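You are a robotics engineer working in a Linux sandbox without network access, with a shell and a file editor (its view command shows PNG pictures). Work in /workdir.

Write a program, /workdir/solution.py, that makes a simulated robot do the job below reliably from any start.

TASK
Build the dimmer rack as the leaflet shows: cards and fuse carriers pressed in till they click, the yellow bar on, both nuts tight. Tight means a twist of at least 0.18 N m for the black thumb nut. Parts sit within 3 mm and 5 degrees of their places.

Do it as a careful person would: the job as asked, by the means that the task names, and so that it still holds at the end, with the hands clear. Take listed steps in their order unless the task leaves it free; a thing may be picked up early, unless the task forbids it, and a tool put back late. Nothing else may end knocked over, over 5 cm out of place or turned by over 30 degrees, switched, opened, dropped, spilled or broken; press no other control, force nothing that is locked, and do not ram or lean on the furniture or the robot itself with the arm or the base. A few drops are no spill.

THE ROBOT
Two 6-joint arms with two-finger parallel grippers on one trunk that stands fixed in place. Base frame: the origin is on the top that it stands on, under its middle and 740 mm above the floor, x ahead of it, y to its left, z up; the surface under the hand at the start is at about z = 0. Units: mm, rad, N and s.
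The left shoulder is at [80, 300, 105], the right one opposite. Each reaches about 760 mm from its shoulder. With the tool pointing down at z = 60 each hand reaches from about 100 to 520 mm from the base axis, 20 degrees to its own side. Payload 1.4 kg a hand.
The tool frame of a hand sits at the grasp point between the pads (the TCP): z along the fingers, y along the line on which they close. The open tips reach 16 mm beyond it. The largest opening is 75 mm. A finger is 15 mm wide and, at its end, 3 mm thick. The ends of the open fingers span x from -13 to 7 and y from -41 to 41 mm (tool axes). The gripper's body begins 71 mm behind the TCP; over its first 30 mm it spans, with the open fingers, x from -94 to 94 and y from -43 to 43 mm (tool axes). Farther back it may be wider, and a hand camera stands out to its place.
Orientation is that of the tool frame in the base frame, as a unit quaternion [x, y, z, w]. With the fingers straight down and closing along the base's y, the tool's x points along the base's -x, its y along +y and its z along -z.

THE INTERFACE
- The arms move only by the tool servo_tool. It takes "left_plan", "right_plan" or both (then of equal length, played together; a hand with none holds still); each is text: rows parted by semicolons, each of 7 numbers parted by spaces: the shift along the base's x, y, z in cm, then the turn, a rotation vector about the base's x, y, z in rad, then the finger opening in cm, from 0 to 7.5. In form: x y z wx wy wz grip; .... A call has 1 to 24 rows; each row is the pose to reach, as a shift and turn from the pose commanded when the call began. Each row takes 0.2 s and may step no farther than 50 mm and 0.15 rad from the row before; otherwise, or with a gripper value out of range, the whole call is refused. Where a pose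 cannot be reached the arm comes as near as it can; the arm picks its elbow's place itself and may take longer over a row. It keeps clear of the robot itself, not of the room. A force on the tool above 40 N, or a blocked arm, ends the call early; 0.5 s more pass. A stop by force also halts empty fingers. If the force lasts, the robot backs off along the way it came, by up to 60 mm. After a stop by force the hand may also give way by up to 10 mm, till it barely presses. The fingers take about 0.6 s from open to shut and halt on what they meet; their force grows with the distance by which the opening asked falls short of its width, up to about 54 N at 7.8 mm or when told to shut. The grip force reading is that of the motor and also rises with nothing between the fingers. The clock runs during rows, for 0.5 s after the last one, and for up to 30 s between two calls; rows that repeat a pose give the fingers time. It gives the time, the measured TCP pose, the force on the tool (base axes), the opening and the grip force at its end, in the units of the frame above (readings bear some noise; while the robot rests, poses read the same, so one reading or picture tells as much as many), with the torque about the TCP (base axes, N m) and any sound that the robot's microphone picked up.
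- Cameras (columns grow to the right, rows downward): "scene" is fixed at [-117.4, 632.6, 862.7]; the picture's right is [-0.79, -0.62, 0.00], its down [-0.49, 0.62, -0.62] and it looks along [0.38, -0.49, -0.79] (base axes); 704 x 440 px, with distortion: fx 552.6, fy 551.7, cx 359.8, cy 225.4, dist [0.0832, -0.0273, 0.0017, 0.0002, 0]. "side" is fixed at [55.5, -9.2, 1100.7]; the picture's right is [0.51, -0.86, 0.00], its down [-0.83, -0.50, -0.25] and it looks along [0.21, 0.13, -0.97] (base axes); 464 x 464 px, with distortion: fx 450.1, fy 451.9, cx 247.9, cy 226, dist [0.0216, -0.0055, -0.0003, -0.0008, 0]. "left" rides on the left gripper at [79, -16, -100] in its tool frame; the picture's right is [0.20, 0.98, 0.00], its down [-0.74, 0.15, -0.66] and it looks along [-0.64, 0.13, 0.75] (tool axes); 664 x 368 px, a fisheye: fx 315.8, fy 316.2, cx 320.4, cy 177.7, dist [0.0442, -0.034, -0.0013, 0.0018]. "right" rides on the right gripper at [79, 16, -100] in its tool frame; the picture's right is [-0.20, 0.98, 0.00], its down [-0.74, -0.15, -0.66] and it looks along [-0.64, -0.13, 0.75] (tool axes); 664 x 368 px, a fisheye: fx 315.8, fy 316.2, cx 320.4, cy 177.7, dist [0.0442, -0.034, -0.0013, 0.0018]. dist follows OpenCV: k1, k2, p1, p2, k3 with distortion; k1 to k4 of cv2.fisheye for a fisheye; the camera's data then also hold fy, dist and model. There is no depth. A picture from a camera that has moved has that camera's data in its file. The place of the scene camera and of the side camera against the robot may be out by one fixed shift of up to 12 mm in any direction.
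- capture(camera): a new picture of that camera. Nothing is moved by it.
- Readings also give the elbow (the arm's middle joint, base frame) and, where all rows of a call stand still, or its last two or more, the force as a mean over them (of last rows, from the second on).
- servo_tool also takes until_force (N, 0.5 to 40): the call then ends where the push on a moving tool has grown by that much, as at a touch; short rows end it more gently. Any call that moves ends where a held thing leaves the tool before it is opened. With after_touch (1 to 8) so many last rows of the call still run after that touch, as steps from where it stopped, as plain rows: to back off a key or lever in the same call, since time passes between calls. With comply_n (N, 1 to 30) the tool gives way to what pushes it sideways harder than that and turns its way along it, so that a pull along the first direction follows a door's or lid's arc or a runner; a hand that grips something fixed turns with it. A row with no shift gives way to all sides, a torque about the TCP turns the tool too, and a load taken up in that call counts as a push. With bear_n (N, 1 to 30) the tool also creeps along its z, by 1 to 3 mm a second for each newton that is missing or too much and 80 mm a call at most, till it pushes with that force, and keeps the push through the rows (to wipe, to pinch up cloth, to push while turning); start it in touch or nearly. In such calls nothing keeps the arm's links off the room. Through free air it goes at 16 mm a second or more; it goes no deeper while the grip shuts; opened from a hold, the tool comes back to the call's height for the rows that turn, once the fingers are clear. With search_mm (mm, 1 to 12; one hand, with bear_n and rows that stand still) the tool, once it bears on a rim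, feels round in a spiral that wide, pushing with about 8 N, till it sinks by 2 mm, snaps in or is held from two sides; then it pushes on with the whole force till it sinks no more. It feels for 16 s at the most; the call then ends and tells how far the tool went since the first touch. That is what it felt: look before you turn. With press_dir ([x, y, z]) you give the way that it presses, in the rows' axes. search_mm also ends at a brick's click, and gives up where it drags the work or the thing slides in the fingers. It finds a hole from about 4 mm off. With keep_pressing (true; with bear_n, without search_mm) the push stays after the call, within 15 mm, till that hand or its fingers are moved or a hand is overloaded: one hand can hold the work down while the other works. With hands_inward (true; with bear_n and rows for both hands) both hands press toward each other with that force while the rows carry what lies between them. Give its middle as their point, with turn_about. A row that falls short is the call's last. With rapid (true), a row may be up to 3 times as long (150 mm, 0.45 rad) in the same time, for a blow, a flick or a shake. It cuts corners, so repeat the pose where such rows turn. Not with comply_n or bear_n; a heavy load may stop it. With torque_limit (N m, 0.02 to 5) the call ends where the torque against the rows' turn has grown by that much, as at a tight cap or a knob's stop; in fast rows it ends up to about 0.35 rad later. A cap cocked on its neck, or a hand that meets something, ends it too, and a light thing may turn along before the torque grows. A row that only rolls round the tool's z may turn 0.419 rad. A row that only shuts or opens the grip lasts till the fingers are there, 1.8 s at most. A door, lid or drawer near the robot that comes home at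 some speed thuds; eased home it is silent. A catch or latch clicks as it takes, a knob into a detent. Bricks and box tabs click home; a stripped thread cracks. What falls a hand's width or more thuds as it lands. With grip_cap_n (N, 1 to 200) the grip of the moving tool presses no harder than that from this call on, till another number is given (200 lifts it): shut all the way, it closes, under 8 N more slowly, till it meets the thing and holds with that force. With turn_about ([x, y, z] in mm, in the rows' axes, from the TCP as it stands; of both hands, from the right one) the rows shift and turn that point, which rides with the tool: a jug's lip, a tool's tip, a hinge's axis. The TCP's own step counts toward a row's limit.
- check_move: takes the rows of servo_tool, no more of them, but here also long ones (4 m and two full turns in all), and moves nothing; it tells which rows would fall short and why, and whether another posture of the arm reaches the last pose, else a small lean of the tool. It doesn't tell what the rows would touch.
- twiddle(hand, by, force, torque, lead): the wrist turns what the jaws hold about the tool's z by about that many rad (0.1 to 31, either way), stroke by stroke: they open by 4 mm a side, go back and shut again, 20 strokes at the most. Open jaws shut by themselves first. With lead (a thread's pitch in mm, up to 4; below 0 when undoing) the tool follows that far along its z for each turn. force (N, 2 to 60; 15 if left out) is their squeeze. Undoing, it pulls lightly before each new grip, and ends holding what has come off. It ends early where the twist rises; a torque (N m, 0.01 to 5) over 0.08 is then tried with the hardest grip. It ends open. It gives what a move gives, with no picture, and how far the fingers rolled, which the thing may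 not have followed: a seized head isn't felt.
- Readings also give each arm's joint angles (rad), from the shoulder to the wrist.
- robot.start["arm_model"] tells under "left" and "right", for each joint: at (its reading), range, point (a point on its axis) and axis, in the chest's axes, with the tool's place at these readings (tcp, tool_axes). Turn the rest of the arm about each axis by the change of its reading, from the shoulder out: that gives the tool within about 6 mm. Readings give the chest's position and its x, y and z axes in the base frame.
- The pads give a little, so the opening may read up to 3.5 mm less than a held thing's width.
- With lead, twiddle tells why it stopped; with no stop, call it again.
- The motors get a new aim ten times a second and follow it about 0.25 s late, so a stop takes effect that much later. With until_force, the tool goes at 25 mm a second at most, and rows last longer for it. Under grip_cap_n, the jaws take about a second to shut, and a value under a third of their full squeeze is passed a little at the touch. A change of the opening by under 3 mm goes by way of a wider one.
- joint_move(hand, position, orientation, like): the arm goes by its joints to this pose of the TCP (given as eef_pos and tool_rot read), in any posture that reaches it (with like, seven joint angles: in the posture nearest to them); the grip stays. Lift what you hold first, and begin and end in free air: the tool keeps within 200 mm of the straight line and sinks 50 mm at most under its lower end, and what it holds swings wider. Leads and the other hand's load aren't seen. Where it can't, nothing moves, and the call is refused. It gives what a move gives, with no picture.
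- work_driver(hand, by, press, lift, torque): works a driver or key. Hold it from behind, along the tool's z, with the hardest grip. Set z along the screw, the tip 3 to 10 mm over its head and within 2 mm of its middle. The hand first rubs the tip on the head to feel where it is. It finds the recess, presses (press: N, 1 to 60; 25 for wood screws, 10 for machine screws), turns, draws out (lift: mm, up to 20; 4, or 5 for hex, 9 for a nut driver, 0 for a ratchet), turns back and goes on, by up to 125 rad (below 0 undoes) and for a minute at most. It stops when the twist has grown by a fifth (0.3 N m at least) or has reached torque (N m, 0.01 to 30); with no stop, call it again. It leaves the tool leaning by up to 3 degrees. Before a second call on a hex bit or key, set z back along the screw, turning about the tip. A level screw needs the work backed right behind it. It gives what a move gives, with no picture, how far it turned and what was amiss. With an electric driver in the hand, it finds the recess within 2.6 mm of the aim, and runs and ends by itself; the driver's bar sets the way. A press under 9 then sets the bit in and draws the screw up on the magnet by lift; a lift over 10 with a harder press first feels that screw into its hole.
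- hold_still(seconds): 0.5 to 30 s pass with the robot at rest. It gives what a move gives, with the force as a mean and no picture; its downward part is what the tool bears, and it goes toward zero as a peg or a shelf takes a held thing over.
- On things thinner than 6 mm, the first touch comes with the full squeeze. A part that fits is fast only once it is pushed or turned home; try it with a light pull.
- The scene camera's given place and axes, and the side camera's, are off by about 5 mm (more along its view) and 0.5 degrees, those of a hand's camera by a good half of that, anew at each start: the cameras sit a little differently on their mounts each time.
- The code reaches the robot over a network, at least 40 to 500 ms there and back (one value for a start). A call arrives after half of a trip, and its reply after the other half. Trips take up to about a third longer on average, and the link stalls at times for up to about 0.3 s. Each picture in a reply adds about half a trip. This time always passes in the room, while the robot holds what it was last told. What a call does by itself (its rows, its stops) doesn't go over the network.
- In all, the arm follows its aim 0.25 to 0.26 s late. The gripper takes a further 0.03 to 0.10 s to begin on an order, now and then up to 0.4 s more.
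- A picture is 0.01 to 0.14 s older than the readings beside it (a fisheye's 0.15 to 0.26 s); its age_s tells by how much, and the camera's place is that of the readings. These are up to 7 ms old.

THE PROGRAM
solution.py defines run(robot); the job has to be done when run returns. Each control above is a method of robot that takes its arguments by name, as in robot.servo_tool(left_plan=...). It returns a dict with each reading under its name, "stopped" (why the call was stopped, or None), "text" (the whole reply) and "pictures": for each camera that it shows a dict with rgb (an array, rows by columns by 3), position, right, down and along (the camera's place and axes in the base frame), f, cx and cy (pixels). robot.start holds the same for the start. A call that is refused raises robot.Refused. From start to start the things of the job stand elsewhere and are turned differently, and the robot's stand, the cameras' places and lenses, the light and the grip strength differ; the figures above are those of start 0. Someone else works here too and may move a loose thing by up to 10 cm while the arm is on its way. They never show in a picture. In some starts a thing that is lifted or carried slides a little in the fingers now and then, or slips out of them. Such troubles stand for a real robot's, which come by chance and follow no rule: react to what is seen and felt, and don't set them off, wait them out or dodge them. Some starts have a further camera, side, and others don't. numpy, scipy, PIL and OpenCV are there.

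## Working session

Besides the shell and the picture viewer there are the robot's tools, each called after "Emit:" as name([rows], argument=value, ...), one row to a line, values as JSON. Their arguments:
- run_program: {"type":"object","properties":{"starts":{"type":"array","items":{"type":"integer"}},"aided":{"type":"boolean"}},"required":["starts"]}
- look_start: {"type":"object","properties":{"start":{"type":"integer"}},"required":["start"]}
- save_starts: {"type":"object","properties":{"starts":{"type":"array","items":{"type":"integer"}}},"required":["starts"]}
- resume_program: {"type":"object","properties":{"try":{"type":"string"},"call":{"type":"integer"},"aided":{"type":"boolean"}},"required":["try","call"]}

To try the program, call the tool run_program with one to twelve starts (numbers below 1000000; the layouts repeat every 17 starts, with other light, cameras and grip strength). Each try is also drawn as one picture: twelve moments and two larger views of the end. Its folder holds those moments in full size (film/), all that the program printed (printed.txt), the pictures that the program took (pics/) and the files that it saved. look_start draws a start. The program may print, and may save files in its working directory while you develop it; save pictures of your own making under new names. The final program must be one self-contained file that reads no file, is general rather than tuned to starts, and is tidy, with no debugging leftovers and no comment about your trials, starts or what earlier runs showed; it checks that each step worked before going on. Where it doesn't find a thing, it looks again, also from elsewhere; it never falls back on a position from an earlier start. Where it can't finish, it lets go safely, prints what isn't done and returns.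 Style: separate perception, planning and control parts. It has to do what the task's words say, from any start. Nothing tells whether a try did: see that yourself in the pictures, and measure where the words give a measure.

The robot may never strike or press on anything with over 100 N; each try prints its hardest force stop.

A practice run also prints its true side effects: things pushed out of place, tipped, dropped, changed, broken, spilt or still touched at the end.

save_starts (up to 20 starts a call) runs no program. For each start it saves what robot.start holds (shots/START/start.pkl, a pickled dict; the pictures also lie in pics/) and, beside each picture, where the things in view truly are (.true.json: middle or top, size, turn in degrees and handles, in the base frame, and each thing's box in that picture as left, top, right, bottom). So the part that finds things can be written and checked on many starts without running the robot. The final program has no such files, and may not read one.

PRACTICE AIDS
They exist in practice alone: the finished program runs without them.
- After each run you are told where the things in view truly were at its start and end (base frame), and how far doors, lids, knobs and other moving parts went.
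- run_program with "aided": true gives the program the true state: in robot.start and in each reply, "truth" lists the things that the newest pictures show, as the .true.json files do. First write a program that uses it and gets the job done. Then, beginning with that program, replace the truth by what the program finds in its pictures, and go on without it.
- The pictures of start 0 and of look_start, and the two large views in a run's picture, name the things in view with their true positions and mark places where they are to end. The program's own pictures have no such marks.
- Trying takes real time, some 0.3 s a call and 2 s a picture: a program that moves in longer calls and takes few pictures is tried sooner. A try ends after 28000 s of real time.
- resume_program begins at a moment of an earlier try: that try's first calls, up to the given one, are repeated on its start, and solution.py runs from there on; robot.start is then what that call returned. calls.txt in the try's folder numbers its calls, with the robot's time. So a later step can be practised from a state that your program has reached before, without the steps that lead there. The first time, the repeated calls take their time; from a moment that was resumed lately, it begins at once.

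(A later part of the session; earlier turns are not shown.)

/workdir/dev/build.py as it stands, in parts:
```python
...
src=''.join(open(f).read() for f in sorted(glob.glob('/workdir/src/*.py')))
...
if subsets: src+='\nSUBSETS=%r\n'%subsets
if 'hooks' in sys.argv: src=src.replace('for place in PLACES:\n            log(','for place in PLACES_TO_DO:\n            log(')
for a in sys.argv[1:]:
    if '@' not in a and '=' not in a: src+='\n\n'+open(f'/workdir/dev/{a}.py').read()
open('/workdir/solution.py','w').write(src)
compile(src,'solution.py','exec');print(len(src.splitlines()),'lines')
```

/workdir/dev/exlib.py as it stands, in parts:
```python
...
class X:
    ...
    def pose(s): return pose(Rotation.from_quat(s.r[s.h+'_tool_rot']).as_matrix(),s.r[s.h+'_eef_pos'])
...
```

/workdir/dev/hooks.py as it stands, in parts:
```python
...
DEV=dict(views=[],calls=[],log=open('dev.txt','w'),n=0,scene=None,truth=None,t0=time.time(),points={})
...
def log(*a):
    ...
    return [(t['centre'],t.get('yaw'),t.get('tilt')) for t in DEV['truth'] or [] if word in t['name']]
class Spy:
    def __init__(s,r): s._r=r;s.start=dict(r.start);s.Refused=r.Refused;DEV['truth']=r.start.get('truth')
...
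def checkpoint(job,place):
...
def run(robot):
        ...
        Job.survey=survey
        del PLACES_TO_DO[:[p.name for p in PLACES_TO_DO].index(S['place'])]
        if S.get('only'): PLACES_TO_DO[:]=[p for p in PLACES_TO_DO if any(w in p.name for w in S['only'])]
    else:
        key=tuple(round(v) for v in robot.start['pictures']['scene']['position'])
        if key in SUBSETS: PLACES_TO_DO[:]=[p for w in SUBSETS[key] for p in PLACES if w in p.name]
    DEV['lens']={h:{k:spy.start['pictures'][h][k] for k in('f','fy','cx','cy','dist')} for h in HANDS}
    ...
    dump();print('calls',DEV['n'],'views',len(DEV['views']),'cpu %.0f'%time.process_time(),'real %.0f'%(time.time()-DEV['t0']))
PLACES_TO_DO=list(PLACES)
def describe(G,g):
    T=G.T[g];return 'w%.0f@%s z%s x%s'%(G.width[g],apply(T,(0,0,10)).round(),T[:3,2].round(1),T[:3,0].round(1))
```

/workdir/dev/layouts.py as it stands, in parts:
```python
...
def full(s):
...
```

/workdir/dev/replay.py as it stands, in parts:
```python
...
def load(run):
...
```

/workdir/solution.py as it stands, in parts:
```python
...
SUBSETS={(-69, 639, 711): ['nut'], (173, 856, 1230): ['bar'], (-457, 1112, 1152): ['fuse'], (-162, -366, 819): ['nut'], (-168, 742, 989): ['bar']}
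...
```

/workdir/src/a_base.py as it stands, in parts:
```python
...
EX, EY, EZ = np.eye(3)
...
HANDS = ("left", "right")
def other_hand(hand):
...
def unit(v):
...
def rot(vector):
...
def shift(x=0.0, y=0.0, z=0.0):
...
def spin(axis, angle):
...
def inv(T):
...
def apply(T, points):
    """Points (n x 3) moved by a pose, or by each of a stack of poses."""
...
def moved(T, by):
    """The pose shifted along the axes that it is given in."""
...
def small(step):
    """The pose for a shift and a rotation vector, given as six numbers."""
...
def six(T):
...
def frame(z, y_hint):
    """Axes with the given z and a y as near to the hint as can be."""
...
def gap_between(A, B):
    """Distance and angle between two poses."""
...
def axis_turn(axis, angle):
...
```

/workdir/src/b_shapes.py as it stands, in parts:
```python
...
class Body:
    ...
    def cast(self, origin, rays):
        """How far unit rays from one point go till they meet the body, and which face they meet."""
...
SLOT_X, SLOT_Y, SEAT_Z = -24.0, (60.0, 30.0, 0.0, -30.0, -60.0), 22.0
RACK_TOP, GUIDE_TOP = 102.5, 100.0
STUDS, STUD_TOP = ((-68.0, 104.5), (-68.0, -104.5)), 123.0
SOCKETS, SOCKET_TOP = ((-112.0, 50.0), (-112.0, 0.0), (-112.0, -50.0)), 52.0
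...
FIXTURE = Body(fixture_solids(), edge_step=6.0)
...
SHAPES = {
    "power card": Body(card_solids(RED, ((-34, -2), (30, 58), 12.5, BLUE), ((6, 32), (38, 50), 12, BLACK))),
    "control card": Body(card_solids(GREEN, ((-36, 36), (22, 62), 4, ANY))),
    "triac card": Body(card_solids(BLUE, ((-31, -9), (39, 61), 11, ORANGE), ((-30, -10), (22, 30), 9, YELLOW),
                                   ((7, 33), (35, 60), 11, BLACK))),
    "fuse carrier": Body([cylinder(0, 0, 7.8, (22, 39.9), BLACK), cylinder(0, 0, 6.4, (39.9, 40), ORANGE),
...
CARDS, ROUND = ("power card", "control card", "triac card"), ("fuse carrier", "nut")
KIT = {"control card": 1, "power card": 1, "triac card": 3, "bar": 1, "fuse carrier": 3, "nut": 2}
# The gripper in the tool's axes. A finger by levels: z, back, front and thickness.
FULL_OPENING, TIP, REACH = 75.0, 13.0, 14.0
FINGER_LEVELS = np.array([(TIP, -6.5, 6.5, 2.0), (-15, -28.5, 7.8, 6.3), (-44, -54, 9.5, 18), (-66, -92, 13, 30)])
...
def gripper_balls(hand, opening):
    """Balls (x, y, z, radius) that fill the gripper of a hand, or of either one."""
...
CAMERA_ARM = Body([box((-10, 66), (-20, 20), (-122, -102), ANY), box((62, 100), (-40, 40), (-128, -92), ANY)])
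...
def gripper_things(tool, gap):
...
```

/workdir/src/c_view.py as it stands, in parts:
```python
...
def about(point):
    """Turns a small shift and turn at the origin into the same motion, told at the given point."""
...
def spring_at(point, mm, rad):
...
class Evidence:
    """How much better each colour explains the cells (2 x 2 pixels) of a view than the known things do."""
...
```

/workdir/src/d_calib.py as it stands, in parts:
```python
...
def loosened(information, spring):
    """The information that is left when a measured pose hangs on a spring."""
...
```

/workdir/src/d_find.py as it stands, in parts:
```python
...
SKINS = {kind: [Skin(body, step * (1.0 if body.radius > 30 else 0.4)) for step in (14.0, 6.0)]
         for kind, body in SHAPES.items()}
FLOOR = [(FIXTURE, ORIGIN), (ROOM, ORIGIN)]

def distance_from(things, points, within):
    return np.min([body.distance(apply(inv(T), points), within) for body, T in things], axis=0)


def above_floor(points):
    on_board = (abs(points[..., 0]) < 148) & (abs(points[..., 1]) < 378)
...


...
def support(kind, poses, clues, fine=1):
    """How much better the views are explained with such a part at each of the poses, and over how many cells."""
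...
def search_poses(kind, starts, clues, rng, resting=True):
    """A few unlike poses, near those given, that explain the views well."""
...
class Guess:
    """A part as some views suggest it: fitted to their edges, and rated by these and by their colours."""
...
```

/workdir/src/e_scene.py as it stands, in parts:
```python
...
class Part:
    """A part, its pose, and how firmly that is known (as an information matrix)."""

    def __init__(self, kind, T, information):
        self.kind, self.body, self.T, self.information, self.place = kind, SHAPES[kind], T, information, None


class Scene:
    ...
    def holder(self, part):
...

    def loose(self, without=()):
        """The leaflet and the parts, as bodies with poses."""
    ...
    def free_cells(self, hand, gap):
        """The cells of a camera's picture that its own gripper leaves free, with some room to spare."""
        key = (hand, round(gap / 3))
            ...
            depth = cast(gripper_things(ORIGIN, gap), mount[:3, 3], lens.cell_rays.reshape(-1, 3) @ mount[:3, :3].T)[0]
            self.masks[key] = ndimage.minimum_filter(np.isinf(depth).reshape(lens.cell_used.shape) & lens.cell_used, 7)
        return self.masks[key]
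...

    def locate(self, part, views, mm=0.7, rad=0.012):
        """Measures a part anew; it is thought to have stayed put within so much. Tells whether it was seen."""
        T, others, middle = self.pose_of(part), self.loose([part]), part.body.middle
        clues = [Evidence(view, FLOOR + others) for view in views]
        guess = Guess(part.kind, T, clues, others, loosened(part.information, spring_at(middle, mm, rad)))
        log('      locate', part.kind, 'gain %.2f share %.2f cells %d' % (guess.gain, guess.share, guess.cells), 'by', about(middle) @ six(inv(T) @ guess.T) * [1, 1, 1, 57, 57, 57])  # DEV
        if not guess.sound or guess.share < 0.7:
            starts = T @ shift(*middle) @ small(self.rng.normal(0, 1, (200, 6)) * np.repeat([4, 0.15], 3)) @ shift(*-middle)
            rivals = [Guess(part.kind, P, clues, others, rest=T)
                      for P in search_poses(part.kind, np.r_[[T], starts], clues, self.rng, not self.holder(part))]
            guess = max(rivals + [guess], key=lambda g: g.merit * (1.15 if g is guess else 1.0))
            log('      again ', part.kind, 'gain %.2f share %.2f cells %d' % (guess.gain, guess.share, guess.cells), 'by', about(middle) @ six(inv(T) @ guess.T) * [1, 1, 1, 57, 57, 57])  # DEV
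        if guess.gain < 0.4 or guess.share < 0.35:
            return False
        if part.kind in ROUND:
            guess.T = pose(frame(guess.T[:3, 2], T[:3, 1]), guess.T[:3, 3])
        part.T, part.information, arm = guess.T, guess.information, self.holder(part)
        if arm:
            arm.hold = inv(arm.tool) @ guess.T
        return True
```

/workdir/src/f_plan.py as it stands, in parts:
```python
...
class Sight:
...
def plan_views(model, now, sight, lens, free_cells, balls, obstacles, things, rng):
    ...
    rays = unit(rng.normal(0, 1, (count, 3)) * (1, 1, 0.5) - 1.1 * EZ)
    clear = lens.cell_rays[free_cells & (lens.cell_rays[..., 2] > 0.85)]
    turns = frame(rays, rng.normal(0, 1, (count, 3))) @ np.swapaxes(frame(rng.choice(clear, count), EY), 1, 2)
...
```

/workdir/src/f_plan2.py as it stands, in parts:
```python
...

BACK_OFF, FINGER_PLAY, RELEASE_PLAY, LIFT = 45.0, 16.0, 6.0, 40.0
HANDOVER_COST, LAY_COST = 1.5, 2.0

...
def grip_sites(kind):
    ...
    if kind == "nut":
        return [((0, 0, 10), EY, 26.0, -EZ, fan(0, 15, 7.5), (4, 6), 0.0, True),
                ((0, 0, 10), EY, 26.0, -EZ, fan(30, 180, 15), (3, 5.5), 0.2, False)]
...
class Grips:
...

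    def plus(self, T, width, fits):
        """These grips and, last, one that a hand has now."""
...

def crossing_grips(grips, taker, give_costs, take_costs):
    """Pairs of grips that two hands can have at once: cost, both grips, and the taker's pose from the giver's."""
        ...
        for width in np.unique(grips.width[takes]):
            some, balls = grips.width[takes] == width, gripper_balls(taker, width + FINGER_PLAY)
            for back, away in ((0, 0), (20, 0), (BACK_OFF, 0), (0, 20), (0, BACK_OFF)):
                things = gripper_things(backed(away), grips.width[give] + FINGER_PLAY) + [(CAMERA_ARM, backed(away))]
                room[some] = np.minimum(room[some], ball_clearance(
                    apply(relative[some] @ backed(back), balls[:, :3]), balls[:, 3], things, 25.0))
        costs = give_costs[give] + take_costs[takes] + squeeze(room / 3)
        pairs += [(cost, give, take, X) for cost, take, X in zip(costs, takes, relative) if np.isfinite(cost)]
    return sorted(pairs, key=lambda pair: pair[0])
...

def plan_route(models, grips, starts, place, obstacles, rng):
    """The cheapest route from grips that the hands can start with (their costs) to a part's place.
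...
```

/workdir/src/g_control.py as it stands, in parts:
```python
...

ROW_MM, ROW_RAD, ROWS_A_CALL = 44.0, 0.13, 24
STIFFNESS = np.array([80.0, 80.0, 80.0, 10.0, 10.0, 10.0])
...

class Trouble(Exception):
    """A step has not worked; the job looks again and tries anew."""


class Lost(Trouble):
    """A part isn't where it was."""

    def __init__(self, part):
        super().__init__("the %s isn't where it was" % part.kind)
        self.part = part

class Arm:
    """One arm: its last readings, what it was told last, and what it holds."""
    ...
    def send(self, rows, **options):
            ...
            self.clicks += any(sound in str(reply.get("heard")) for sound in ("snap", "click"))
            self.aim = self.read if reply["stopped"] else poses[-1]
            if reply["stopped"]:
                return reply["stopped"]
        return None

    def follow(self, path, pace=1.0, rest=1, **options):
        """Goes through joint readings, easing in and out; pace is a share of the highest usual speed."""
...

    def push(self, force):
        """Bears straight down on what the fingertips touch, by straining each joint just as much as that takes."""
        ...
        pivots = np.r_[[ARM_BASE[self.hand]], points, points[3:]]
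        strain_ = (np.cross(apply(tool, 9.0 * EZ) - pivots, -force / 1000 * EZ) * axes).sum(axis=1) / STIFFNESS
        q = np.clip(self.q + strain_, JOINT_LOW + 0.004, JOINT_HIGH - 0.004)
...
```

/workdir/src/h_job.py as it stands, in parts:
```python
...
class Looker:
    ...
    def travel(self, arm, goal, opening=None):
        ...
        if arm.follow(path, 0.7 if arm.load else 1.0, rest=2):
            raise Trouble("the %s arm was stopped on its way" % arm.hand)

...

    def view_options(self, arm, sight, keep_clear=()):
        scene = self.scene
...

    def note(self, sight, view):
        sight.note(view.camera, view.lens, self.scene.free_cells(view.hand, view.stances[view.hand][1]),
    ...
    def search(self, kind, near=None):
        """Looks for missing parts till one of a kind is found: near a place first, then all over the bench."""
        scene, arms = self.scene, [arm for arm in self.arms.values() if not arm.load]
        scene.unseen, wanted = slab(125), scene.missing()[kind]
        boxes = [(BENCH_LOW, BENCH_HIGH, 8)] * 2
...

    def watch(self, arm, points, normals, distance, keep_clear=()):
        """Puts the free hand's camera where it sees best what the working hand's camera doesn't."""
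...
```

View /workdir/tmp/a.png

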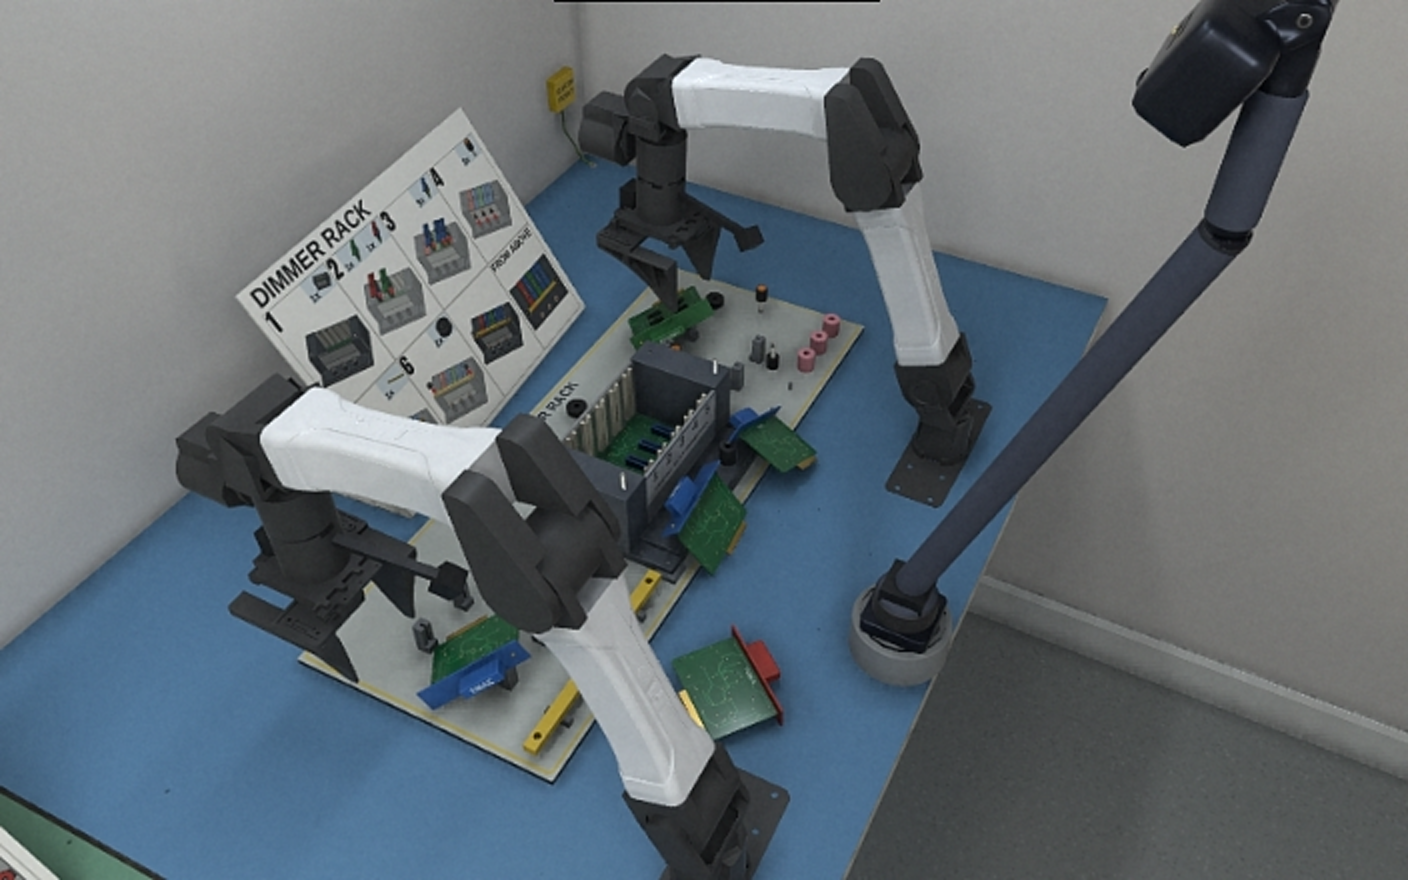

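```bash
cd /workdir && mkdir -p dev/old && cp -r src dev/old/src_0017 && python3 - <<'E'
import re
def sub(f,a,b,n=1):
    s=open(f).read();assert s.count(a)>=1,(f,a);s=s.replace(a,b) if n==0 else s.replace(a,b,n);open(f,'w').write(s)
# ---- control
f='src/g_control.py'
s=open(f).read()
i,j=s.index('class Trouble'),s.index('class Arm:')
s=s[:i]+'''class Trouble(Exception):
    """A step has not worked. If things may not be as they are thought to be, it tells around which point."""

    def __init__(self, text, near=None):
        super().__init__(text)
        self.near = near


'''+s[j:]
s=s.replace('''            self.aim = self.read if reply["stopped"] else poses[-1]
''','''            self.aim = self.read if reply["stopped"] else poses[-1]
            if self.load and self.gap < EMPTY_GAP:
                part, self.load = self.load, None
                part.T = self.tool @ self.hold
                raise Trouble("the %s has slipped out" % part.kind, self.tool[:3, 3])
''').replace('ROW_MM, ROW_RAD, ROWS_A_CALL = 44.0, 0.13, 24','ROW_MM, ROW_RAD, ROWS_A_CALL, EMPTY_GAP = 44.0, 0.13, 24, 0.6')
s=s.replace('''    def push(self, force):''','''    def stir(self, tool, depth, radius, rock):
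        """Sinks to some depth below a true pose in small circles, rocking about the upright by so much a mm."""
        rows = np.arange(ROWS_A_CALL)
        height = np.interp(rows, [0, 3, 12, 23], [3, 0, -0.7 * depth, -depth])
        reach = np.interp(rows, [0, 3, 16, 19, 23], [1.5, 2, radius, radius, 0.5])
        turns = axis_turn(2, rock * reach * np.sin(0.65 * rows + 1))
        shifts = np.c_[reach * np.cos(rows * math.pi / 3), reach * np.sin(rows * math.pi / 3), height]
        return self.send(self.joints(pose(turns @ tool[:3, :3], tool[:3, 3] + shifts)))

    def push(self, force):''')
s=s.replace("strain_","give")
open(f,'w').write(s)
# ---- scene
f='src/e_scene.py'
sub(f,'''    """A part, its pose, and how firmly that is known (as an information matrix)."""

    def __init__(self, kind, T, information):
        self.kind, self.body, self.T, self.information, self.place = kind, SHAPES[kind], T, information, None
''','''    """A part, its pose, how firmly that is known (as an information matrix), and how far it has got."""

    def __init__(self, kind, T, information):
        self.kind, self.body, self.T, self.information = kind, SHAPES[kind], T, information
        self.place, self.fast, self.set_aside, self.bad_grips = None, False, False, []
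''')
sub(f,'''        """The cells of a camera's picture that its own gripper leaves free, with some room to spare."""''','''        """How far each cell of a camera's picture is from its border and from its own gripper (0 to 1)."""''')
sub(f,'''            self.masks[key] = ndimage.minimum_filter(np.isinf(depth).reshape(lens.cell_used.shape) & lens.cell_used, 7)''',
'''            room = ndimage.distance_transform_edt(np.isinf(depth).reshape(lens.cell_used.shape) & lens.cell_used)
            self.masks[key] = np.clip((room - 3) / 16, 0, 1)''')
s=open(f).read();i=s.index('    def locate(')
s=s[:i]+'''    def locate(self, part, views, mm=0.7, rad=0.012):
        """Measures a part anew; it is thought to have stayed put within so much.
        Gives False if the views should show it and don't."""
        T, others, middle, arm = self.pose_of(part), self.loose([part]), part.body.middle, self.holder(part)
        clues = [Evidence(view, FLOOR + others) for view in views]
        if support(part.kind, T[None], clues)[1, 0] < 30:
            log('      hidden', part.kind)  # DEV
            return True
        guess = Guess(part.kind, T, clues, others, loosened(part.information, spring_at(middle, mm, rad)))
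        log('      locate', part.kind, 'gain %.2f share %.2f cells %d' % (guess.gain, guess.share, guess.cells), 'by', about(middle) @ six(inv(T) @ guess.T) * [1, 1, 1, 57, 57, 57])  # DEV
        if not guess.sound or guess.share < 0.7:
            steps = self.rng.normal(0, 1, (200, 6)) * np.repeat([4, 0.15], 3)
            starts = T @ shift(*middle) @ small(steps) @ shift(*-middle)
            if arm:
                pads = arm.tool @ shift(z=PAD_Z)
                starts[100:] = pads @ spin(EY, self.rng.normal(0, 0.7, 100)) @ inv(pads) @ starts[100:]
            rivals = [Guess(part.kind, P, clues, others, rest=T if gap_between(P, T)[1] < 0.3 else P)
                      for P in search_poses(part.kind, np.r_[[T], starts], clues, self.rng, not arm)]
            guess = max(rivals + [guess], key=lambda g: g.merit * (1.15 if g is guess else 1.0))
            log('      again ', part.kind, 'gain %.2f share %.2f cells %d' % (guess.gain, guess.share, guess.cells), 'by', about(middle) @ six(inv(T) @ guess.T) * [1, 1, 1, 57, 57, 57])  # DEV
        if guess.gain < 0.4 or guess.share < 0.35:
            return False
        if part.kind in ROUND:
            guess.T = pose(frame(guess.T[:3, 2], T[:3, 1]), guess.T[:3, 3])
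        part.T, part.information = guess.T, guess.information
        if arm:
            arm.hold = inv(arm.tool) @ guess.T
        return True

    def strays(self, view, point):
        """The parts lying near a point that a view doesn't show as it should."""
        near = [part for part in self.lying() if np.linalg.norm(self.middle_of(part) - point) < 130]
        weighed = [support(part.kind, part.T[None], [Evidence(view, FLOOR + self.loose([part]))])[:, 0] for part in near]
        log('      strays', [(part.kind, round(gain / (cells + 10), 2), round(cells)) for part, (gain, cells) in zip(near, weighed)])  # DEV
        return [part for part, (gain, cells) in zip(near, weighed) if cells > 100 and gain < 0.6 * cells]

    def lying_on(self, part):
        """The parts that would be lifted with this one."""
        points, eye = apply(part.T, SKINS[part.kind][1].points), self.middle_of(part) + 3000 * EZ
        span = np.linalg.norm(points - eye, axis=1)
        return [other for other in self.lying() if other is not part
                and (cast([(other.body, other.T)], eye, unit(points - eye))[0] < span - 1).sum() > 5]
'''
s=s.replace('''    def loose(self, without=()):''','''    def lying(self):
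        """The parts that are neither held nor in a place."""
        return [part for part in self.parts if not part.place and not self.holder(part)]

    def loose(self, without=()):''')
open(f,'w').write(s)
sub('src/b_shapes.py','FULL_OPENING, TIP, REACH = 75.0, 13.0, 14.0','FULL_OPENING, TIP, REACH, PAD_Z = 75.0, 13.0, 14.0, 9.0')
sub('src/g_control.py','9.0 * EZ','PAD_Z * EZ')
sub('src/f_plan.py','lens.cell_rays[free_cells & (','lens.cell_rays[(free_cells > 0.9) & (')
s=open('src/d_find.py').read();i,j=s.index('def distance_from'),s.index('def above_floor');open('src/d_find.py','w').write(s[:i]+s[j:])
# ---- planning
f='src/f_plan2.py'
sub(f,'HANDOVER_COST, LAY_COST = 1.5, 2.0','HANDOVER_COST, LAY_COST, DEAD_END = 1.5, 2.0, 10.0')
sub(f,'''    def plus(self, T, width, fits):''','''    def shunning(self, bad):
        """These grips, at a higher cost for those that are like one of the given ones."""
        cost = self.cost
        for T in bad:
            distance, angle = gap_between(self.symmetry[:, None] @ self.T, T)
            cost = cost + 1.5 * (distance / 15 + angle / 0.4 < 1).any(axis=0)
        return Grips(self.kind, self.T, self.width, cost, self.fits)

    def plus(self, T, width, fits):''')
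sub(f,'''            some, balls = grips.width[takes] == width, gripper_balls(taker, width + FINGER_PLAY)
            for back, away in ((0, 0), (20, 0), (BACK_OFF, 0), (0, 20), (0, BACK_OFF)):
                things = gripper_things(backed(away), grips.width[give] + FINGER_PLAY) + [(CAMERA_ARM, backed(away))]
                room[some] = np.minimum(room[some], ball_clearance(
                    apply(relative[some] @ backed(back), balls[:, :3]), balls[:, 3], things, 25.0))
        costs = give_costs[give] + take_costs[takes] + squeeze(room / 3)
''','''            for back, play, away, given in HANDOVER_STAGES:
                some, balls = (grips.width[takes] == width) & (room > 3), gripper_balls(taker, width + play)
                things = gripper_things(backed(away), grips.width[give] + given) + [(CAMERA_ARM, backed(away))]
                room[some] = np.minimum(room[some], ball_clearance(
                    apply(relative[some] @ backed(back), balls[:, :3]), balls[:, 3], things, 25.0))
        costs = give_costs[give] + take_costs[takes] + squeeze(room / 4)
''')
sub(f,'''def crossing_grips(''','''# How far back and how much wider than the part the taker's fingers are, then the giver's.
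HANDOVER_STAGES = ([(0, -1.0, 0, -1.0)] + [(back, FINGER_PLAY, 0, -1.0) for back in (0, 20, BACK_OFF)]
                   + [(0, -1.0, back, FINGER_PLAY) for back in (0, 20, BACK_OFF)])


def crossing_grips(''')
s=open(f).read();i=s.index('def plan_route(')
s=s[:i]+'''def plan_route(models, grips, starts, place, obstacles, rng, aside):
    """The cheapest route from grips that the hands can start with (their costs) to a part's place, or only aside
    to where it can be taken up later. None if there is no route."""
    def direct(action, ends, extra):
        totals = {hand: starts[hand] + ends[hand].by_grip + extra for hand in HANDS}
        return [Route(total.min(), hand, grips, total.argmin(), action, ends[hand].tool_for(total.argmin()))
                for hand, total in totals.items() if np.isfinite(total.min())]

    def passed(ends, extra):
        found = {hand: find_handover(models, hand, grips, starts[hand], ends[other_hand(hand)].by_grip, obstacles, rng)
                 for hand in HANDS if np.isfinite(starts[hand].min() + ends[other_hand(hand)].by_grip.min())}
        return [Route(f[0] + extra, hand, grips, f[1], "pass", f[3], f[2], f[4]) for hand, f in found.items() if f]

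    def good(bound):
        return any(route.cost < bound for route in routes)

    if not any(np.isfinite(costs.min()) for costs in starts.values()):
        return None
    fits = {hand: Choices(models[hand], grips, place.T[None], np.where(grips.fits, grips.cost, np.inf), obstacles,
                          0.0, place.rise, place.back, place.play) for hand in HANDS}
    routes = [] if aside else direct("fit", fits, 0.0)
    if not aside and not good(HANDOVER_COST + 1.2):
        routes += passed(fits, HANDOVER_COST)
    stations = [] if good(LAY_COST + 2.5) else resting_poses(grips.kind, obstacles, rng)
    if len(stations):
        worth = np.full(len(stations), DEAD_END)
        for hand in HANDS:
            onward = np.minimum(fits[hand].by_grip, grips.cost + HANDOVER_COST + fits[other_hand(hand)].by_grip.min() + 1)
            worth = np.minimum(worth, Choices(models[hand], grips, stations, onward, obstacles).by_place)
        for costs in ({h: np.where(np.isfinite(starts[h]), 0, np.inf) for h in HANDS}, dict.fromkeys(HANDS, grips.cost)):
            lays = {hand: Choices(models[hand], grips, stations, costs[hand], obstacles, worth) for hand in HANDS}
            routes += direct("lay", lays, LAY_COST)
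            if good(DEAD_END):
                break
        else:
            routes += passed(lays, LAY_COST + HANDOVER_COST)
    return min(routes, key=lambda route: route.cost, default=None)


def plan_strokes(models, place, obstacles):
    """The longest turn, clockwise from above, that a hand can give a nut on its stud:
    the hand and its tool's poses along that turn, for the nut screwed home."""
    turns, heights, options = spin(EZ, -np.arange(0, 3 * math.pi, 0.1)), (0.0, place.rest + 6), []
    for hand, model in models.items():
        for lean in fan(-15, 15, 3.75):
            z = rot(lean * EY) @ -EZ
            tools = place.T @ turns @ pose(frame(z, EY), 10 * EZ + (4.5 - REACH) * z)
            q, margin = model.joints(np.array([moved(tools, height * EZ) for height in heights]))
            free = margin.min(axis=0) > 0.05
            free[free] = arm_clearance(model, q[0, free], gripper_balls(hand, NUT_WIDTH + FINGER_PLAY), obstacles) > 2
            runs = ndimage.label(free)[0]
            for run in range(1, runs.max() + 1):
                rows = np.flatnonzero(runs == run)
                rows = rows[max(len(rows) - 32, 0) // 2:][:32]
                worth = len(rows) - 6 * abs(lean) - 2 * strain(margin[:, rows]).mean()
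                options.append((worth, hand, tools[rows]))
    if not options or max(option[0] for option in options) < 5:
        raise Trouble("no hand can turn %s" % place.name)
    return max(options, key=lambda option: option[0])[1:]
'''
s=s.replace('EY, 26.0, -EZ','EY, NUT_WIDTH, -EZ').replace('BACK_OFF, FINGER_PLAY, RELEASE_PLAY, LIFT = 45.0, 16.0, 6.0, 40.0','BACK_OFF, FINGER_PLAY, LIFT, NUT_WIDTH = 45.0, 16.0, 40.0, 26.0')
open(f,'w').write(s)
E
python3 - <<'E'
s=open('/workdir/src/h_job.py').read()
i=s.index('    def view_options(');j=s.index('    def note(')
s=s[:i]+'''    def free_arms(self):
        return [arm for arm in self.arms.values() if not arm.load]

    def view_options(self, arm, sight):
        scene = self.scene
        obstacles = scene.obstacles(arm.hand)
        return plan_views(arm.model, arm.q, sight, scene.lens[arm.hand], scene.free_cells(arm.hand, FULL_OPENING),
                          gripper_balls(arm.hand, FULL_OPENING), obstacles,
                          [t for t in obstacles if not any(t is u for u in scene.unseen)], self.rng)

'''+s[j:]
s=s.replace('''            raise Trouble("the %s arm was stopped on its way" % arm.hand)''','''            raise Trouble("the %s arm was stopped on its way" % arm.hand, arm.tool[:3, 3])''')
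s=s.replace('''        scene, arms = self.scene, [arm for arm in self.arms.values() if not arm.load]
''','''        scene, arms = self.scene, self.free_arms()
''')
i=s.index('    def watch(')
s=s[:i]+'''    def review(self, point):
        """Looks at the parts around a point from several sides, and searches for those that are gone."""
        scene = self.scene
        parts = [part for part in scene.parts if not part.place
                 and np.linalg.norm((scene.middle_of(part) - point)[:2]) < 140]
        if parts:
            skins = [apply(scene.pose_of(part), SKINS[part.kind][0].points) for part in parts]
            points = np.concatenate([skin[::len(skin) // 20 + 1] for skin in skins])
            scene.unseen = slab(125)
            views = self.gather(Sight(points, 240.0), 3, self.free_arms())
            scene.unseen = []
            gone = [part for part in parts if not scene.locate(part, views, 3.0, 0.1) and not scene.holder(part)]
            scene.parts = [part for part in scene.parts if part not in gone]
            for part in gone:
                if scene.missing()[part.kind]:
                    self.search(part.kind, scene.middle_of(part))

    def watch(self, arm, place):
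        """Takes a view with the free hand of what the working hand's camera sees least well:
        the lower end of the held part and the fixture around its place."""
        scene, helper = self.scene, self.arms[other_hand(arm.hand)]
        skin, T = SKINS[arm.load.kind][0], scene.pose_of(arm.load)
        low = np.flatnonzero((skin.points[:, 2] < 40) & (abs(skin.normals[:, 2]) < 0.5))[::3]
        away = np.linalg.norm(FIXTURE.edge - apply(place.T, place.rim * EZ), axis=1)
        around = self.rng.choice(np.argsort(away)[:400], len(low) // 2 + 1)
        sight = Sight(np.r_[apply(T, skin.points[low]), FIXTURE.edge[around]], 200.0,
                      np.r_[skin.normals[low] @ T[:3, :3].T, unit(FIXTURE.sides[around].sum(axis=1))])
        sight.note(arm.tool @ arm.model.mount, scene.lens[arm.hand], scene.free_cells(arm.hand, arm.gap), [])
        scene.unseen = [(body, moved(B, -drop * EZ)) for body, B in arm.model.things(arm.q, arm.gap)
                        for drop in (place.rise / 2, place.rise)]
        views = self.gather(sight, 1, [helper])
        if not views:
            self.park(helper)
        scene.unseen = []
        return [view for view in views if view.sighting]
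'''
open('/workdir/src/h_job.py','w').write(s)
E
cat > src/i_handle.py <<'E'


# =====================================================================================
# The job, part 2: handling the parts
# =====================================================================================


def squared(hold, grip):
    """A part's pose in the hand once the pads have centred and aligned it."""
    line, middle = hold[:3, :3] @ grip[:3, 1], apply(hold, apply(grip, PAD_Z * EZ))
    return shift(*middle * (1, 0, 1)) @ pose(rot(np.cross(line, EY))) @ shift(*-middle) @ hold


def hold_information(hold, slide, twist):
    """How firmly a held part's pose is known, if it may have slid and twisted so much between the pads."""
    to_tool = shift(z=-PAD_Z) @ hold
    lever = np.array([six(to_tool @ small(1e-3 * row) @ inv(to_tool)) for row in np.eye(6)]).T / 1e-3
    return lever.T @ np.diag(np.array([slide, 0.7, slide, 0.02, twist, 0.02]) ** -2.0) @ lever


def lift_for(part):
    """How far a part has to be lifted to be free."""
    x, y, z = min(apply(part.T, part.body.corners), key=lambda corner: corner[2])
    return RACK_TOP + 8 - z if abs(x - SLOT_X) < 52 and abs(y) < 80 and z < RACK_TOP - 10 else LIFT


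def gap_suits(gap, width):
    return max(width - 4.5, EMPTY_GAP) < gap < width + 2.5


class Handler(Looker):
    """Picks parts up, passes them from hand to hand and lays them down."""

    def route_for(self, part, place, aside=False):
        scene, arm, grips = self.scene, self.scene.holder(part), GRIPS[part.kind].shunning(part.bad_grips)
        obstacles = scene.things([part])
        if arm:
            grips = grips.plus(inv(arm.hold), *arm.held_by)
            starts = {hand: np.r_[np.full(len(grips.T) - 1, np.inf), 0 if hand == arm.hand else np.inf] for hand in HANDS}
        else:
            picks = {hand: Choices(scene.models[hand], grips, part.T[None], grips.cost, obstacles, rise=lift_for(part))
                     for hand in HANDS}
            starts = {hand: picks[hand].by_grip for hand in HANDS}
        route = plan_route(scene.models, grips, starts, place, obstacles, self.rng, aside)
        if route:
            route.part, route.place = part, place
            route.pick = None if arm else picks[route.hand].tool_for(route.grip)
        return route

    def approach(self, arm, part, tool, width):
        """Brings the open fingers round a part that lies about or that the other hand holds."""
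        scene, planned = self.scene, self.scene.middle_of(part)
        G = inv(scene.pose_of(part)) @ tool
        self.travel_to(arm, tool @ backed(BACK_OFF), width + FINGER_PLAY)
        view = scene.look(arm.hand)
        if not scene.locate(part, [view], 1.0, 0.02) or np.linalg.norm(scene.middle_of(part) - planned) > 6:
            raise Trouble("the %s isn't where it was" % part.kind, planned)
        for other in [] if scene.holder(part) else scene.strays(view, planned):
            if other is not part and not scene.locate(other, [view], 3.0, 0.1):
                raise Trouble("the %s isn't where it was" % other.kind, scene.middle_of(other))
        tool = scene.pose_of(part) @ G
        arm.line(tool @ backed(REACH + 6), 80.0, until_force=12)
        arm.settle(tool @ backed(REACH + 6), 1.5)
        met = arm.line(tool, 25.0, until_force=12)
        if not met:
            arm.settle(tool, 1.0)
        return not met

    def take(self, arm, part, tool, grips, grip):
        scene, width, giver = self.scene, grips.width[grip], self.scene.holder(part)
        G = inv(scene.pose_of(part)) @ tool
        arrived = self.approach(arm, part, tool, width)
        hold = squared(inv(arm.tool) @ scene.pose_of(part), G)
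        if arrived:
            arm.grip(0.0)
        log('      gripped', part.kind, 'width', width, 'gap', arm.gap, 'off', six(inv(scene.pose_of(part) @ G) @ arm.tool) * [1, 1, 1, 57, 57, 57])  # DEV
        if not arrived or not gap_suits(arm.gap, width):
            part.bad_grips.append(G)
            arm.grip(max(width + FINGER_PLAY, arm.gap + 8 * arrived))
            arm.line(arm.tool @ backed(BACK_OFF), 60.0)
            raise Trouble("the fingers didn't get the %s" % part.kind, scene.middle_of(part))
        if giver:
            giver.load = None
        arm.load, arm.hold, arm.held_by = part, hold, (width, grips.fits[grip])
        if giver:
            self.draw_back(giver, FINGER_PLAY, BACK_OFF)
        else:
            arm.line(moved(arm.aimed_tool, lift_for(part) * EZ), 50.0)
        self.check_hold(arm)

    def check_hold(self, arm, views=None, slide=1.5, twist=0.05):
        """Measures how the part sits between the pads."""
        part = arm.load
        if not gap_suits(arm.gap, arm.held_by[0]):
            arm.held_by = (round(arm.gap), False)
        part.information = hold_information(arm.hold, slide, twist)
        if not self.scene.locate(part, views or [self.scene.look(arm.hand)], 0.2, 0.003):
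            raise Trouble("the %s doesn't sit in the hand as it did" % part.kind, self.scene.middle_of(part))

    def draw_back(self, arm, play, back):
        arm.grip(arm.held_by[0] + play)
        arm.line(arm.aimed_tool @ backed(back), 60.0)

    def let_go(self, arm, play, back):
        part = arm.load
        part.T, arm.load = self.scene.pose_of(part), None
        self.draw_back(arm, play, back)

    def carry(self, arm, tool, look=lambda: None):
        """Takes a held part to where it is with the tool at a pose, and makes sure that it hasn't slid far."""
        hold = arm.hold
        self.travel_to(arm, tool)
        self.check_hold(arm, look(), 3.0, 0.1)
        distance, angle = gap_between(inv(hold), inv(arm.hold))
        if distance > 5 or angle > 0.12:
            raise Trouble("the %s has slid in the fingers" % arm.load.kind)

    def pass_over(self, route):
        giver, taker = self.arms[route.hand], self.arms[other_hand(route.hand)]
        G = route.grips.T[route.grip] @ inv(route.tool) @ route.take_tool
        self.carry(giver, route.tool)
        self.take(taker, route.part, self.scene.pose_of(route.part) @ G, route.grips, route.take)

    def lay(self, route):
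        arm, part = self.arms[route.hand], route.part
        T = route.tool @ arm.hold
        self.carry(arm, moved(route.tool, LIFT * EZ))
        arm.line(moved(T, 6 * EZ) @ inv(arm.hold), 60.0, until_force=8)
        arm.settle(moved(T, 6 * EZ) @ inv(arm.hold), 1.5)
        arm.line(moved(T, -0.5 * EZ) @ inv(arm.hold), 15.0, until_force=8)
        self.let_go(arm, FINGER_PLAY, BACK_OFF)
        part.set_aside = True
        if not self.scene.locate(part, [self.scene.look(arm.hand)], 2.0, 0.05):
            raise Trouble("the %s hasn't stayed where it was laid" % part.kind, self.scene.middle_of(part))
E
cat > src/j_fit.py <<'E'


# =====================================================================================
# The job, part 3: fitting the parts
# =====================================================================================

PRESS_FORCES = (6.0, 11.0, 15.0, 18.0, 21.0)
PITCH, NUT_SQUEEZE, TIGHT_TORQUE = 1.0, 15.0, 0.3


class Place:
    """Where a part belongs. Above that: where it meets the rim of its hole, where it rests before it is pressed or
    screwed home, and where it is lined up. Also how far the fingers open and draw back from it."""

    def __init__(self, name, kind, at, rim, rest):
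        self.name, self.kind, self.T, self.rim, self.rest = name, kind, shift(*at), rim, rest
        self.rise, self.play, self.back = (rim + 9.0, FINGER_PLAY, 14.0) if kind == "nut" else (rim + 14.0, 6.0, 35.0)

    def offset(self, T):
        """How far a part is beside this place at the most, and how far above it."""
        ends = np.array([(0.0, y, 0.0) for _, y in STUDS]) if self.kind == "bar" else np.zeros((1, 3))
        points = apply(T, ends) - self.T[:3, 3]
        return np.linalg.norm(abs(points[:, :2]) - abs(ends[:, :2]), axis=1).max(), points[:, 2].max()


def slot(number, kind):
    return Place("the %s in slot %d" % (kind, number), kind, (SLOT_X, SLOT_Y[number - 1], SEAT_Z),
                 GUIDE_TOP - SEAT_Z - 8, 6.5)


STEPS = [[slot(3, "control card"), slot(1, "power card")],
         [slot(number, "triac card") for number in (2, 4, 5)],
         [Place("fuse carrier %d" % (k + 1), "fuse carrier", (x, y, SOCKET_TOP - 22), 22.0, 6.5)
          for k, (x, y) in enumerate(SOCKETS)],
         [Place("the bar", "bar", (STUDS[0][0], 0, RACK_TOP), STUD_TOP - RACK_TOP, 0.0)],
         [Place("nut %d" % (k + 1), "nut", (x, y, RACK_TOP + 10.5), STUD_TOP - RACK_TOP - 10.5, 6.0)
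          for k, (x, y) in enumerate(STUDS)]]
PLACES = [place for step in STEPS for place in step]


class Fitter(Handler):
    """Brings held parts into their places and makes them fast."""

    def views(self, arm, hands):
        views = [self.scene.look(hand) for hand in hands]
        return [view for view in views if view.sighting or view.hand == arm.hand]

    def height(self, arm, place):
        return place.offset(self.scene.pose_of(arm.load))[1]

    def hover(self, arm, T, hands):
        """Holds a part still at a pose, as the cameras see it."""
        for _ in range(3):
            arm.centre(T @ inv(arm.hold))
            self.check_hold(arm, self.views(arm, hands), 1.0, 0.03)
            off = apply(inv(T) @ self.scene.pose_of(arm.load), arm.load.body.corners) - arm.load.body.corners
            log('      hover', six(inv(T) @ self.scene.pose_of(arm.load)) * [1, 1, 1, 57, 57, 57])  # DEV
            if np.abs(off).max() < 1.8:
                break

    def enter(self, arm, place, T, hands, radius):
        """Feels the part into its hole and down to where it rests. Tells whether it has got there."""
        def tool_at(height):
            return moved(T, height * EZ) @ inv(arm.hold)

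        if place.kind not in CARDS:
            arm.stir(tool_at(place.rim), 5.0, radius, 1 / STUDS[0][1] if place.kind == "bar" else 0.0)
        arm.line(tool_at(max(place.rim - 11, place.rest - 2)), 15.0)
        log('      entered', place.offset(self.scene.pose_of(arm.load)), 'rim', place.rim, 'F', arm.force, true_near(arm))  # DEV
        if place.kind == "nut":
            self.check_hold(arm, self.views(arm, hands), 1.0, 0.03)
            beside, above = place.offset(self.scene.pose_of(arm.load))
            log('      nut seen', beside, above)  # DEV
            return beside < 1.8 and above < place.rest + 2
        if self.height(arm, place) > place.rim - 6:
            return False
        arm.line(tool_at(place.rest + 8), 40.0, until_force=10)
        arm.stir(tool_at(place.rest + 3), 5.0, 1.0, 0.0)
        log('      rests', place.offset(self.scene.pose_of(arm.load)), 'F', arm.force, true_near(arm))  # DEV
        return self.height(arm, place) < place.rest + 4

    def press(self, arm, place):
        """Presses the part home, harder and harder till it clicks. Tells whether it is home."""
        clicks = arm.clicks
        for force in PRESS_FORCES[:1 if place.kind == "bar" else None]:
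            stopped = arm.push(force)
            log('      pressed', force, place.offset(self.scene.pose_of(arm.load)), 'F', arm.force, true_near(arm))  # DEV
            if stopped or arm.clicks > clicks:
                break
        if not stopped:
            arm.push(force / 3)
        arm.push(0.0)
        log('      eased', place.offset(self.scene.pose_of(arm.load)), 'F', arm.force, true_near(arm))  # DEV
        return arm.clicks > clicks or self.height(arm, place) < 2

    def fit(self, route):
        scene, arm, part, place = self.scene, self.arms[route.hand], route.part, route.place
        T, hands = route.tool @ arm.hold, [arm.hand]

        def look():
            views = self.watch(arm, place)
            hands.extend(view.hand for view in views)
            return views + [scene.look(arm.hand)]

        self.carry(arm, moved(route.tool, place.rise * EZ), look)
        try:
            for radius in (2.5, 2.5, 4.0, 3.0):
                self.hover(arm, moved(T, (place.rim + 5) * EZ), hands)
                if self.enter(arm, place, T, hands, radius) and (place.kind == "nut" or self.press(arm, place)):
                    break
                arm.line(moved(T, (place.rim + 7) * EZ) @ inv(arm.hold), 25.0)
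            else:
                raise Trouble("%s doesn't go in" % place.name)
        except Trouble:
            arm.line(moved(T, place.rise * EZ) @ inv(arm.hold), 25.0)
            raise
        self.let_go(arm, place.play, place.back)
        self.confirm(part, place, moved(T, place.rest * (place.kind == "nut") * EZ), self.views(arm, hands))

    def confirm(self, part, place, T, views):
        """Makes sure that a part that has been let go is at a pose in its place."""
        part.T, part.information = T, spring_at(part.body.middle, 1.5, 0.02)
        seen = self.scene.locate(part, views, 2.0, 0.02)
        beside, above = place.offset(part.T)
        log('      confirm', place.name, seen, beside, above, true_near(None, part.T[:3, 3]))  # DEV
        if not seen or beside > 3 or above > place.offset(T)[1] + 3:
            raise Trouble("%s hasn't stayed in" % place.name, self.scene.middle_of(part))
        part.T, part.place, part.fast = T, place, place.kind != "nut"

    def stroke(self, arm, tools, height, pace):
        """Grips a nut lightly, turns it till it resists and opens again. Gives the angle, and whether it resisted."""
        tools = moved(tools, (height - PITCH * np.arange(len(tools)) * 0.1 / (2 * math.pi))[:, None] * EZ)
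        arm.settle(tools[0], 1.5, 2)
        arm.grip(0.0, grip_cap_n=NUT_SQUEEZE)
        gripped, start = abs(arm.gap - NUT_WIDTH) < 3, arm.q
        stopped = gripped and arm.follow(arm.joints(moved(tools[1:], -2 * EZ)), pace, torque_limit=TIGHT_TORQUE)
        angle = np.argmin(gap_between(tools, arm.tool)[1]) * 0.1
        log('      stroke', 'gap', arm.gap, 'angle', angle, 'M', arm.torque, 'F', arm.force, stopped, true_near(arm))  # DEV
        arm.grip(NUT_WIDTH + FINGER_PLAY, grip_cap_n=200)
        if not gripped:
            raise Trouble("the fingers didn't get the nut")
        arm.follow(arm.joints(tools[round(angle * 10)::-1]), 1.13)
        return angle, bool(stopped)

    def screw(self, part):
        """Runs a nut down its stud, stroke by stroke, till it resists twice in a row."""
        scene, place = self.scene, part.place
        hand, tools = plan_strokes(scene.models, place, scene.things([part]))
        arm, height, middle = self.arms[hand], place.offset(part.T)[1], len(tools) // 2
        log('   strokes', hand, len(tools), tools[0][:3, 2], true_near(None, part.T[:3, 3]))  # DEV
        self.park(self.arms[other_hand(hand)])
        self.travel_to(arm, moved(tools[middle], (height + place.back) * EZ), NUT_WIDTH + FINGER_PLAY)
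        try:
            scene.look(hand)
            arm.line(moved(tools[middle], height * EZ), 30.0, until_force=12)
            arm.follow(arm.joints(moved(tools[middle::-1], height * EZ)))
            left, resisted = 2 * math.pi * (height + 3) / PITCH, 0
            while left > 0 and resisted < 2:
                angle, stopped = self.stroke(arm, tools, height, 0.3 if resisted else 1.13)
                resisted = resisted + 1 if stopped and (angle < 0.6 or not resisted) else int(stopped)
                left, height = left - max(angle, 1.0), max(height - PITCH * angle / (2 * math.pi), 0.0)
            arm.follow(arm.joints(moved(tools[:middle + 1], height * EZ)))
        finally:
            arm.line(moved(arm.aimed_tool, place.back * EZ), 40.0)
        part.T, part.information = moved(place.T, height * EZ), spring_at(part.body.middle, 2.0, 0.02)
        seen = scene.locate(part, [scene.look(hand)], 2.0, 0.02)
        beside, above = place.offset(part.T)
        log('      screwed', seen, beside, above, resisted, true_near(arm))  # DEV
        if not seen or beside > 4:
            part.place = None
            raise Trouble("%s has come off" % place.name, scene.middle_of(part))
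        part.T, part.fast = moved(place.T, max(above, 0.0) * EZ), resisted == 2 and above < 2.5
E
cat > src/k_job.py <<'E'


# =====================================================================================
# The job, part 4: what comes next
# =====================================================================================


class Job(Fitter):
    def unfinished(self, places):
        return [place for place in places if not any(part.place is place and part.fast for part in self.scene.parts)]

    def route_aside(self, part):
        return self.route_for(part, next(place for place in self.unfinished(PLACES) if place.kind == part.kind), True)

    def best_route(self, parts, places):
        """The cheapest route of any of the parts to the first of the places that has a good one."""
        routes = []
        for place in places:
            routes += filter(None, [self.route_for(part, place) for part in parts if part.kind == place.kind])
            if any(route.cost < DEAD_END for route in routes):
                break
        return min(routes, key=lambda route: route.cost, default=None)

    def choose(self, places):
        """A route for a part that is wanted now, or for one that is in its way."""
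        scene, held = self.scene, [arm.load for arm in self.arms.values() if arm.load]
        if held:
            return self.best_route(held, places) or self.route_aside(held[0])
        wanted = [part for part in scene.lying() if part.kind in [place.kind for place in places]]
        route = self.best_route([part for part in wanted if not scene.lying_on(part)], places)
        if route and route.cost < DEAD_END:
            return route
        for place in places:
            if scene.missing()[place.kind]:
                self.search(place.kind)
                return None
        spots = np.array([scene.middle_of(part) for part in wanted] + [place.T[:3, 3] for place in places])
        others = [(min(part.body.distance(apply(inv(part.T), spots), 80.0)), part) for part in scene.lying()
                  if part not in wanted and not part.set_aside and not scene.lying_on(part)]
        covers = [cover for part in wanted for cover in scene.lying_on(part) if not scene.lying_on(cover)]
        for part in covers + [part for away, part in sorted(others, key=lambda pair: pair[0]) if away < 80]:
            aside = self.route_aside(part)
            if aside:
                return aside
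        route = self.best_route(wanted, places)
        if not route:
            raise Trouble("there is no way to get a %s to its place" % places[0].kind, spots[0])
        return route

    def advance(self, places):
        """Does the next thing that brings a part nearer to one of these places."""
        started = [part for part in self.scene.parts if part.place in places]
        if started:
            return self.screw(started[0])
        route = self.choose(places)
        route and log('  route', route.part.kind, self.scene.middle_of(route.part), 'held' if route.pick is None else 'pick', route.hand, route.action, route.place.name, 'cost %.1f' % route.cost, describe(route.grips, route.grip), route.action == 'pass' and describe(route.grips, route.take), route.tool[:3, 3])  # DEV
        if route and route.pick is not None:
            self.take(self.arms[route.hand], route.part, route.pick, route.grips, route.grip)
        elif route:
            {"pass": self.pass_over, "lay": self.lay, "fit": self.fit}[route.action](route)

    def attempt(self, action, *arguments):
        """Does something. If that goes wrong, it looks at what has happened and gives False."""
        try:
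            action(*arguments)
            return True
        except Trouble as trouble:
            log('TROUBLE', trouble)  # DEV
            self.scene.unseen, self.last_trouble = [], trouble
            if trouble.near is not None and action != self.review:
                self.attempt(self.review, trouble.near)
            return False

    def put_down(self):
        """Lays aside whatever is still held."""
        for _ in range(4):
            held = [arm.load for arm in self.arms.values() if arm.load]
            route = held and self.route_aside(held[0])
            if route:
                self.attempt({"pass": self.pass_over, "lay": self.lay}[route.action], route)

    def build(self):
        if any(self.attempt(self.survey) for _ in range(2)):
            for kind in KIT:
                if self.scene.missing()[kind]:
                    self.attempt(self.search, kind)
            for step in STEPS:
                turns, troubles = 12 * len(step), 4 + 3 * len(step)
                while self.unfinished(step) and turns and troubles:
                    checkpoint(self, self.unfinished(step)[0])  # DEV
                    turns, troubles = turns - 1, troubles - (not self.attempt(self.advance, self.unfinished(step)))
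            self.put_down()
        for arm in self.arms.values():
            self.attempt(self.park, arm)
        undone = [place.name for place in self.unfinished(PLACES)]
        print("Not done: " + ", ".join(undone) if undone else "The rack is built.")


def run(robot):
    Job(robot).build()
E
python3 - <<'E'
def sub(f,a,b):
    s=open(f).read();assert a in s,(f,a);open(f,'w').write(s.replace(a,b))
sub('/workdir/src/k_job.py','self.scene.unseen, self.last_trouble = [], trouble','self.scene.unseen = []')
sub('/workdir/src/j_fit.py','gripped, start = abs(arm.gap - NUT_WIDTH) < 3, arm.q','gripped = abs(arm.gap - NUT_WIDTH) < 3')
f='/workdir/dev/hooks.py'
sub(f,"class Spy:","""def true_near(arm,p=None):
    p=arm.tool[:3,3] if arm else p;B=inv(DEV['scene'].models['left'].stand);out=[]
    for t in DEV['truth'] or []:
        if any(w in t['name'] for w in('card','fuse','nut','bar')): out.append((np.linalg.norm((np.array(t['centre'])-apply(B,p))*[1,1,.3]),t['name'][:5],t['centre'],t.get('yaw'),t.get('tilt')))
    return min(out)[1:] if out else ''
class Spy:""")
sub(f,"""        del PLACES_TO_DO[:[p.name for p in PLACES_TO_DO].index(S['place'])]
        if S.get('only'): PLACES_TO_DO[:]=[p for p in PLACES_TO_DO if any(w in p.name for w in S['only'])]
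""","""        del STEPS[:[any(p.name==S['place'] for p in s) for s in STEPS].index(True)]
        if S.get('only'): STEPS[:]=[[p for p in s if any(w in p.name for w in S['only'])] for s in STEPS]
""")
sub(f,"PLACES_TO_DO[:]=[p for w in SUBSETS[key] for p in PLACES if w in p.name]","STEPS[:]=[[p for p in s if any(w in p.name for w in SUBSETS[key])] for s in STEPS]")
sub(f,"PLACES_TO_DO=list(PLACES)\n","")
sub('/workdir/dev/build.py',"if 'hooks' in sys.argv: src=src.replace('for place in PLACES:\\n            log(','for place in PLACES_TO_DO:\\n            log(')\n","")
E
tail -5 src/h_job.py; python3 dev/build.py hooks 2=bar,nut 7=bar,nut 12=fuse,bar,nut 0=control,power
```

```text
        views = self.gather(sight, 1, [helper])
        if not views:
            self.park(helper)
        scene.unseen = []
        return [view for view in views if view.sighting]
2387 lines
```

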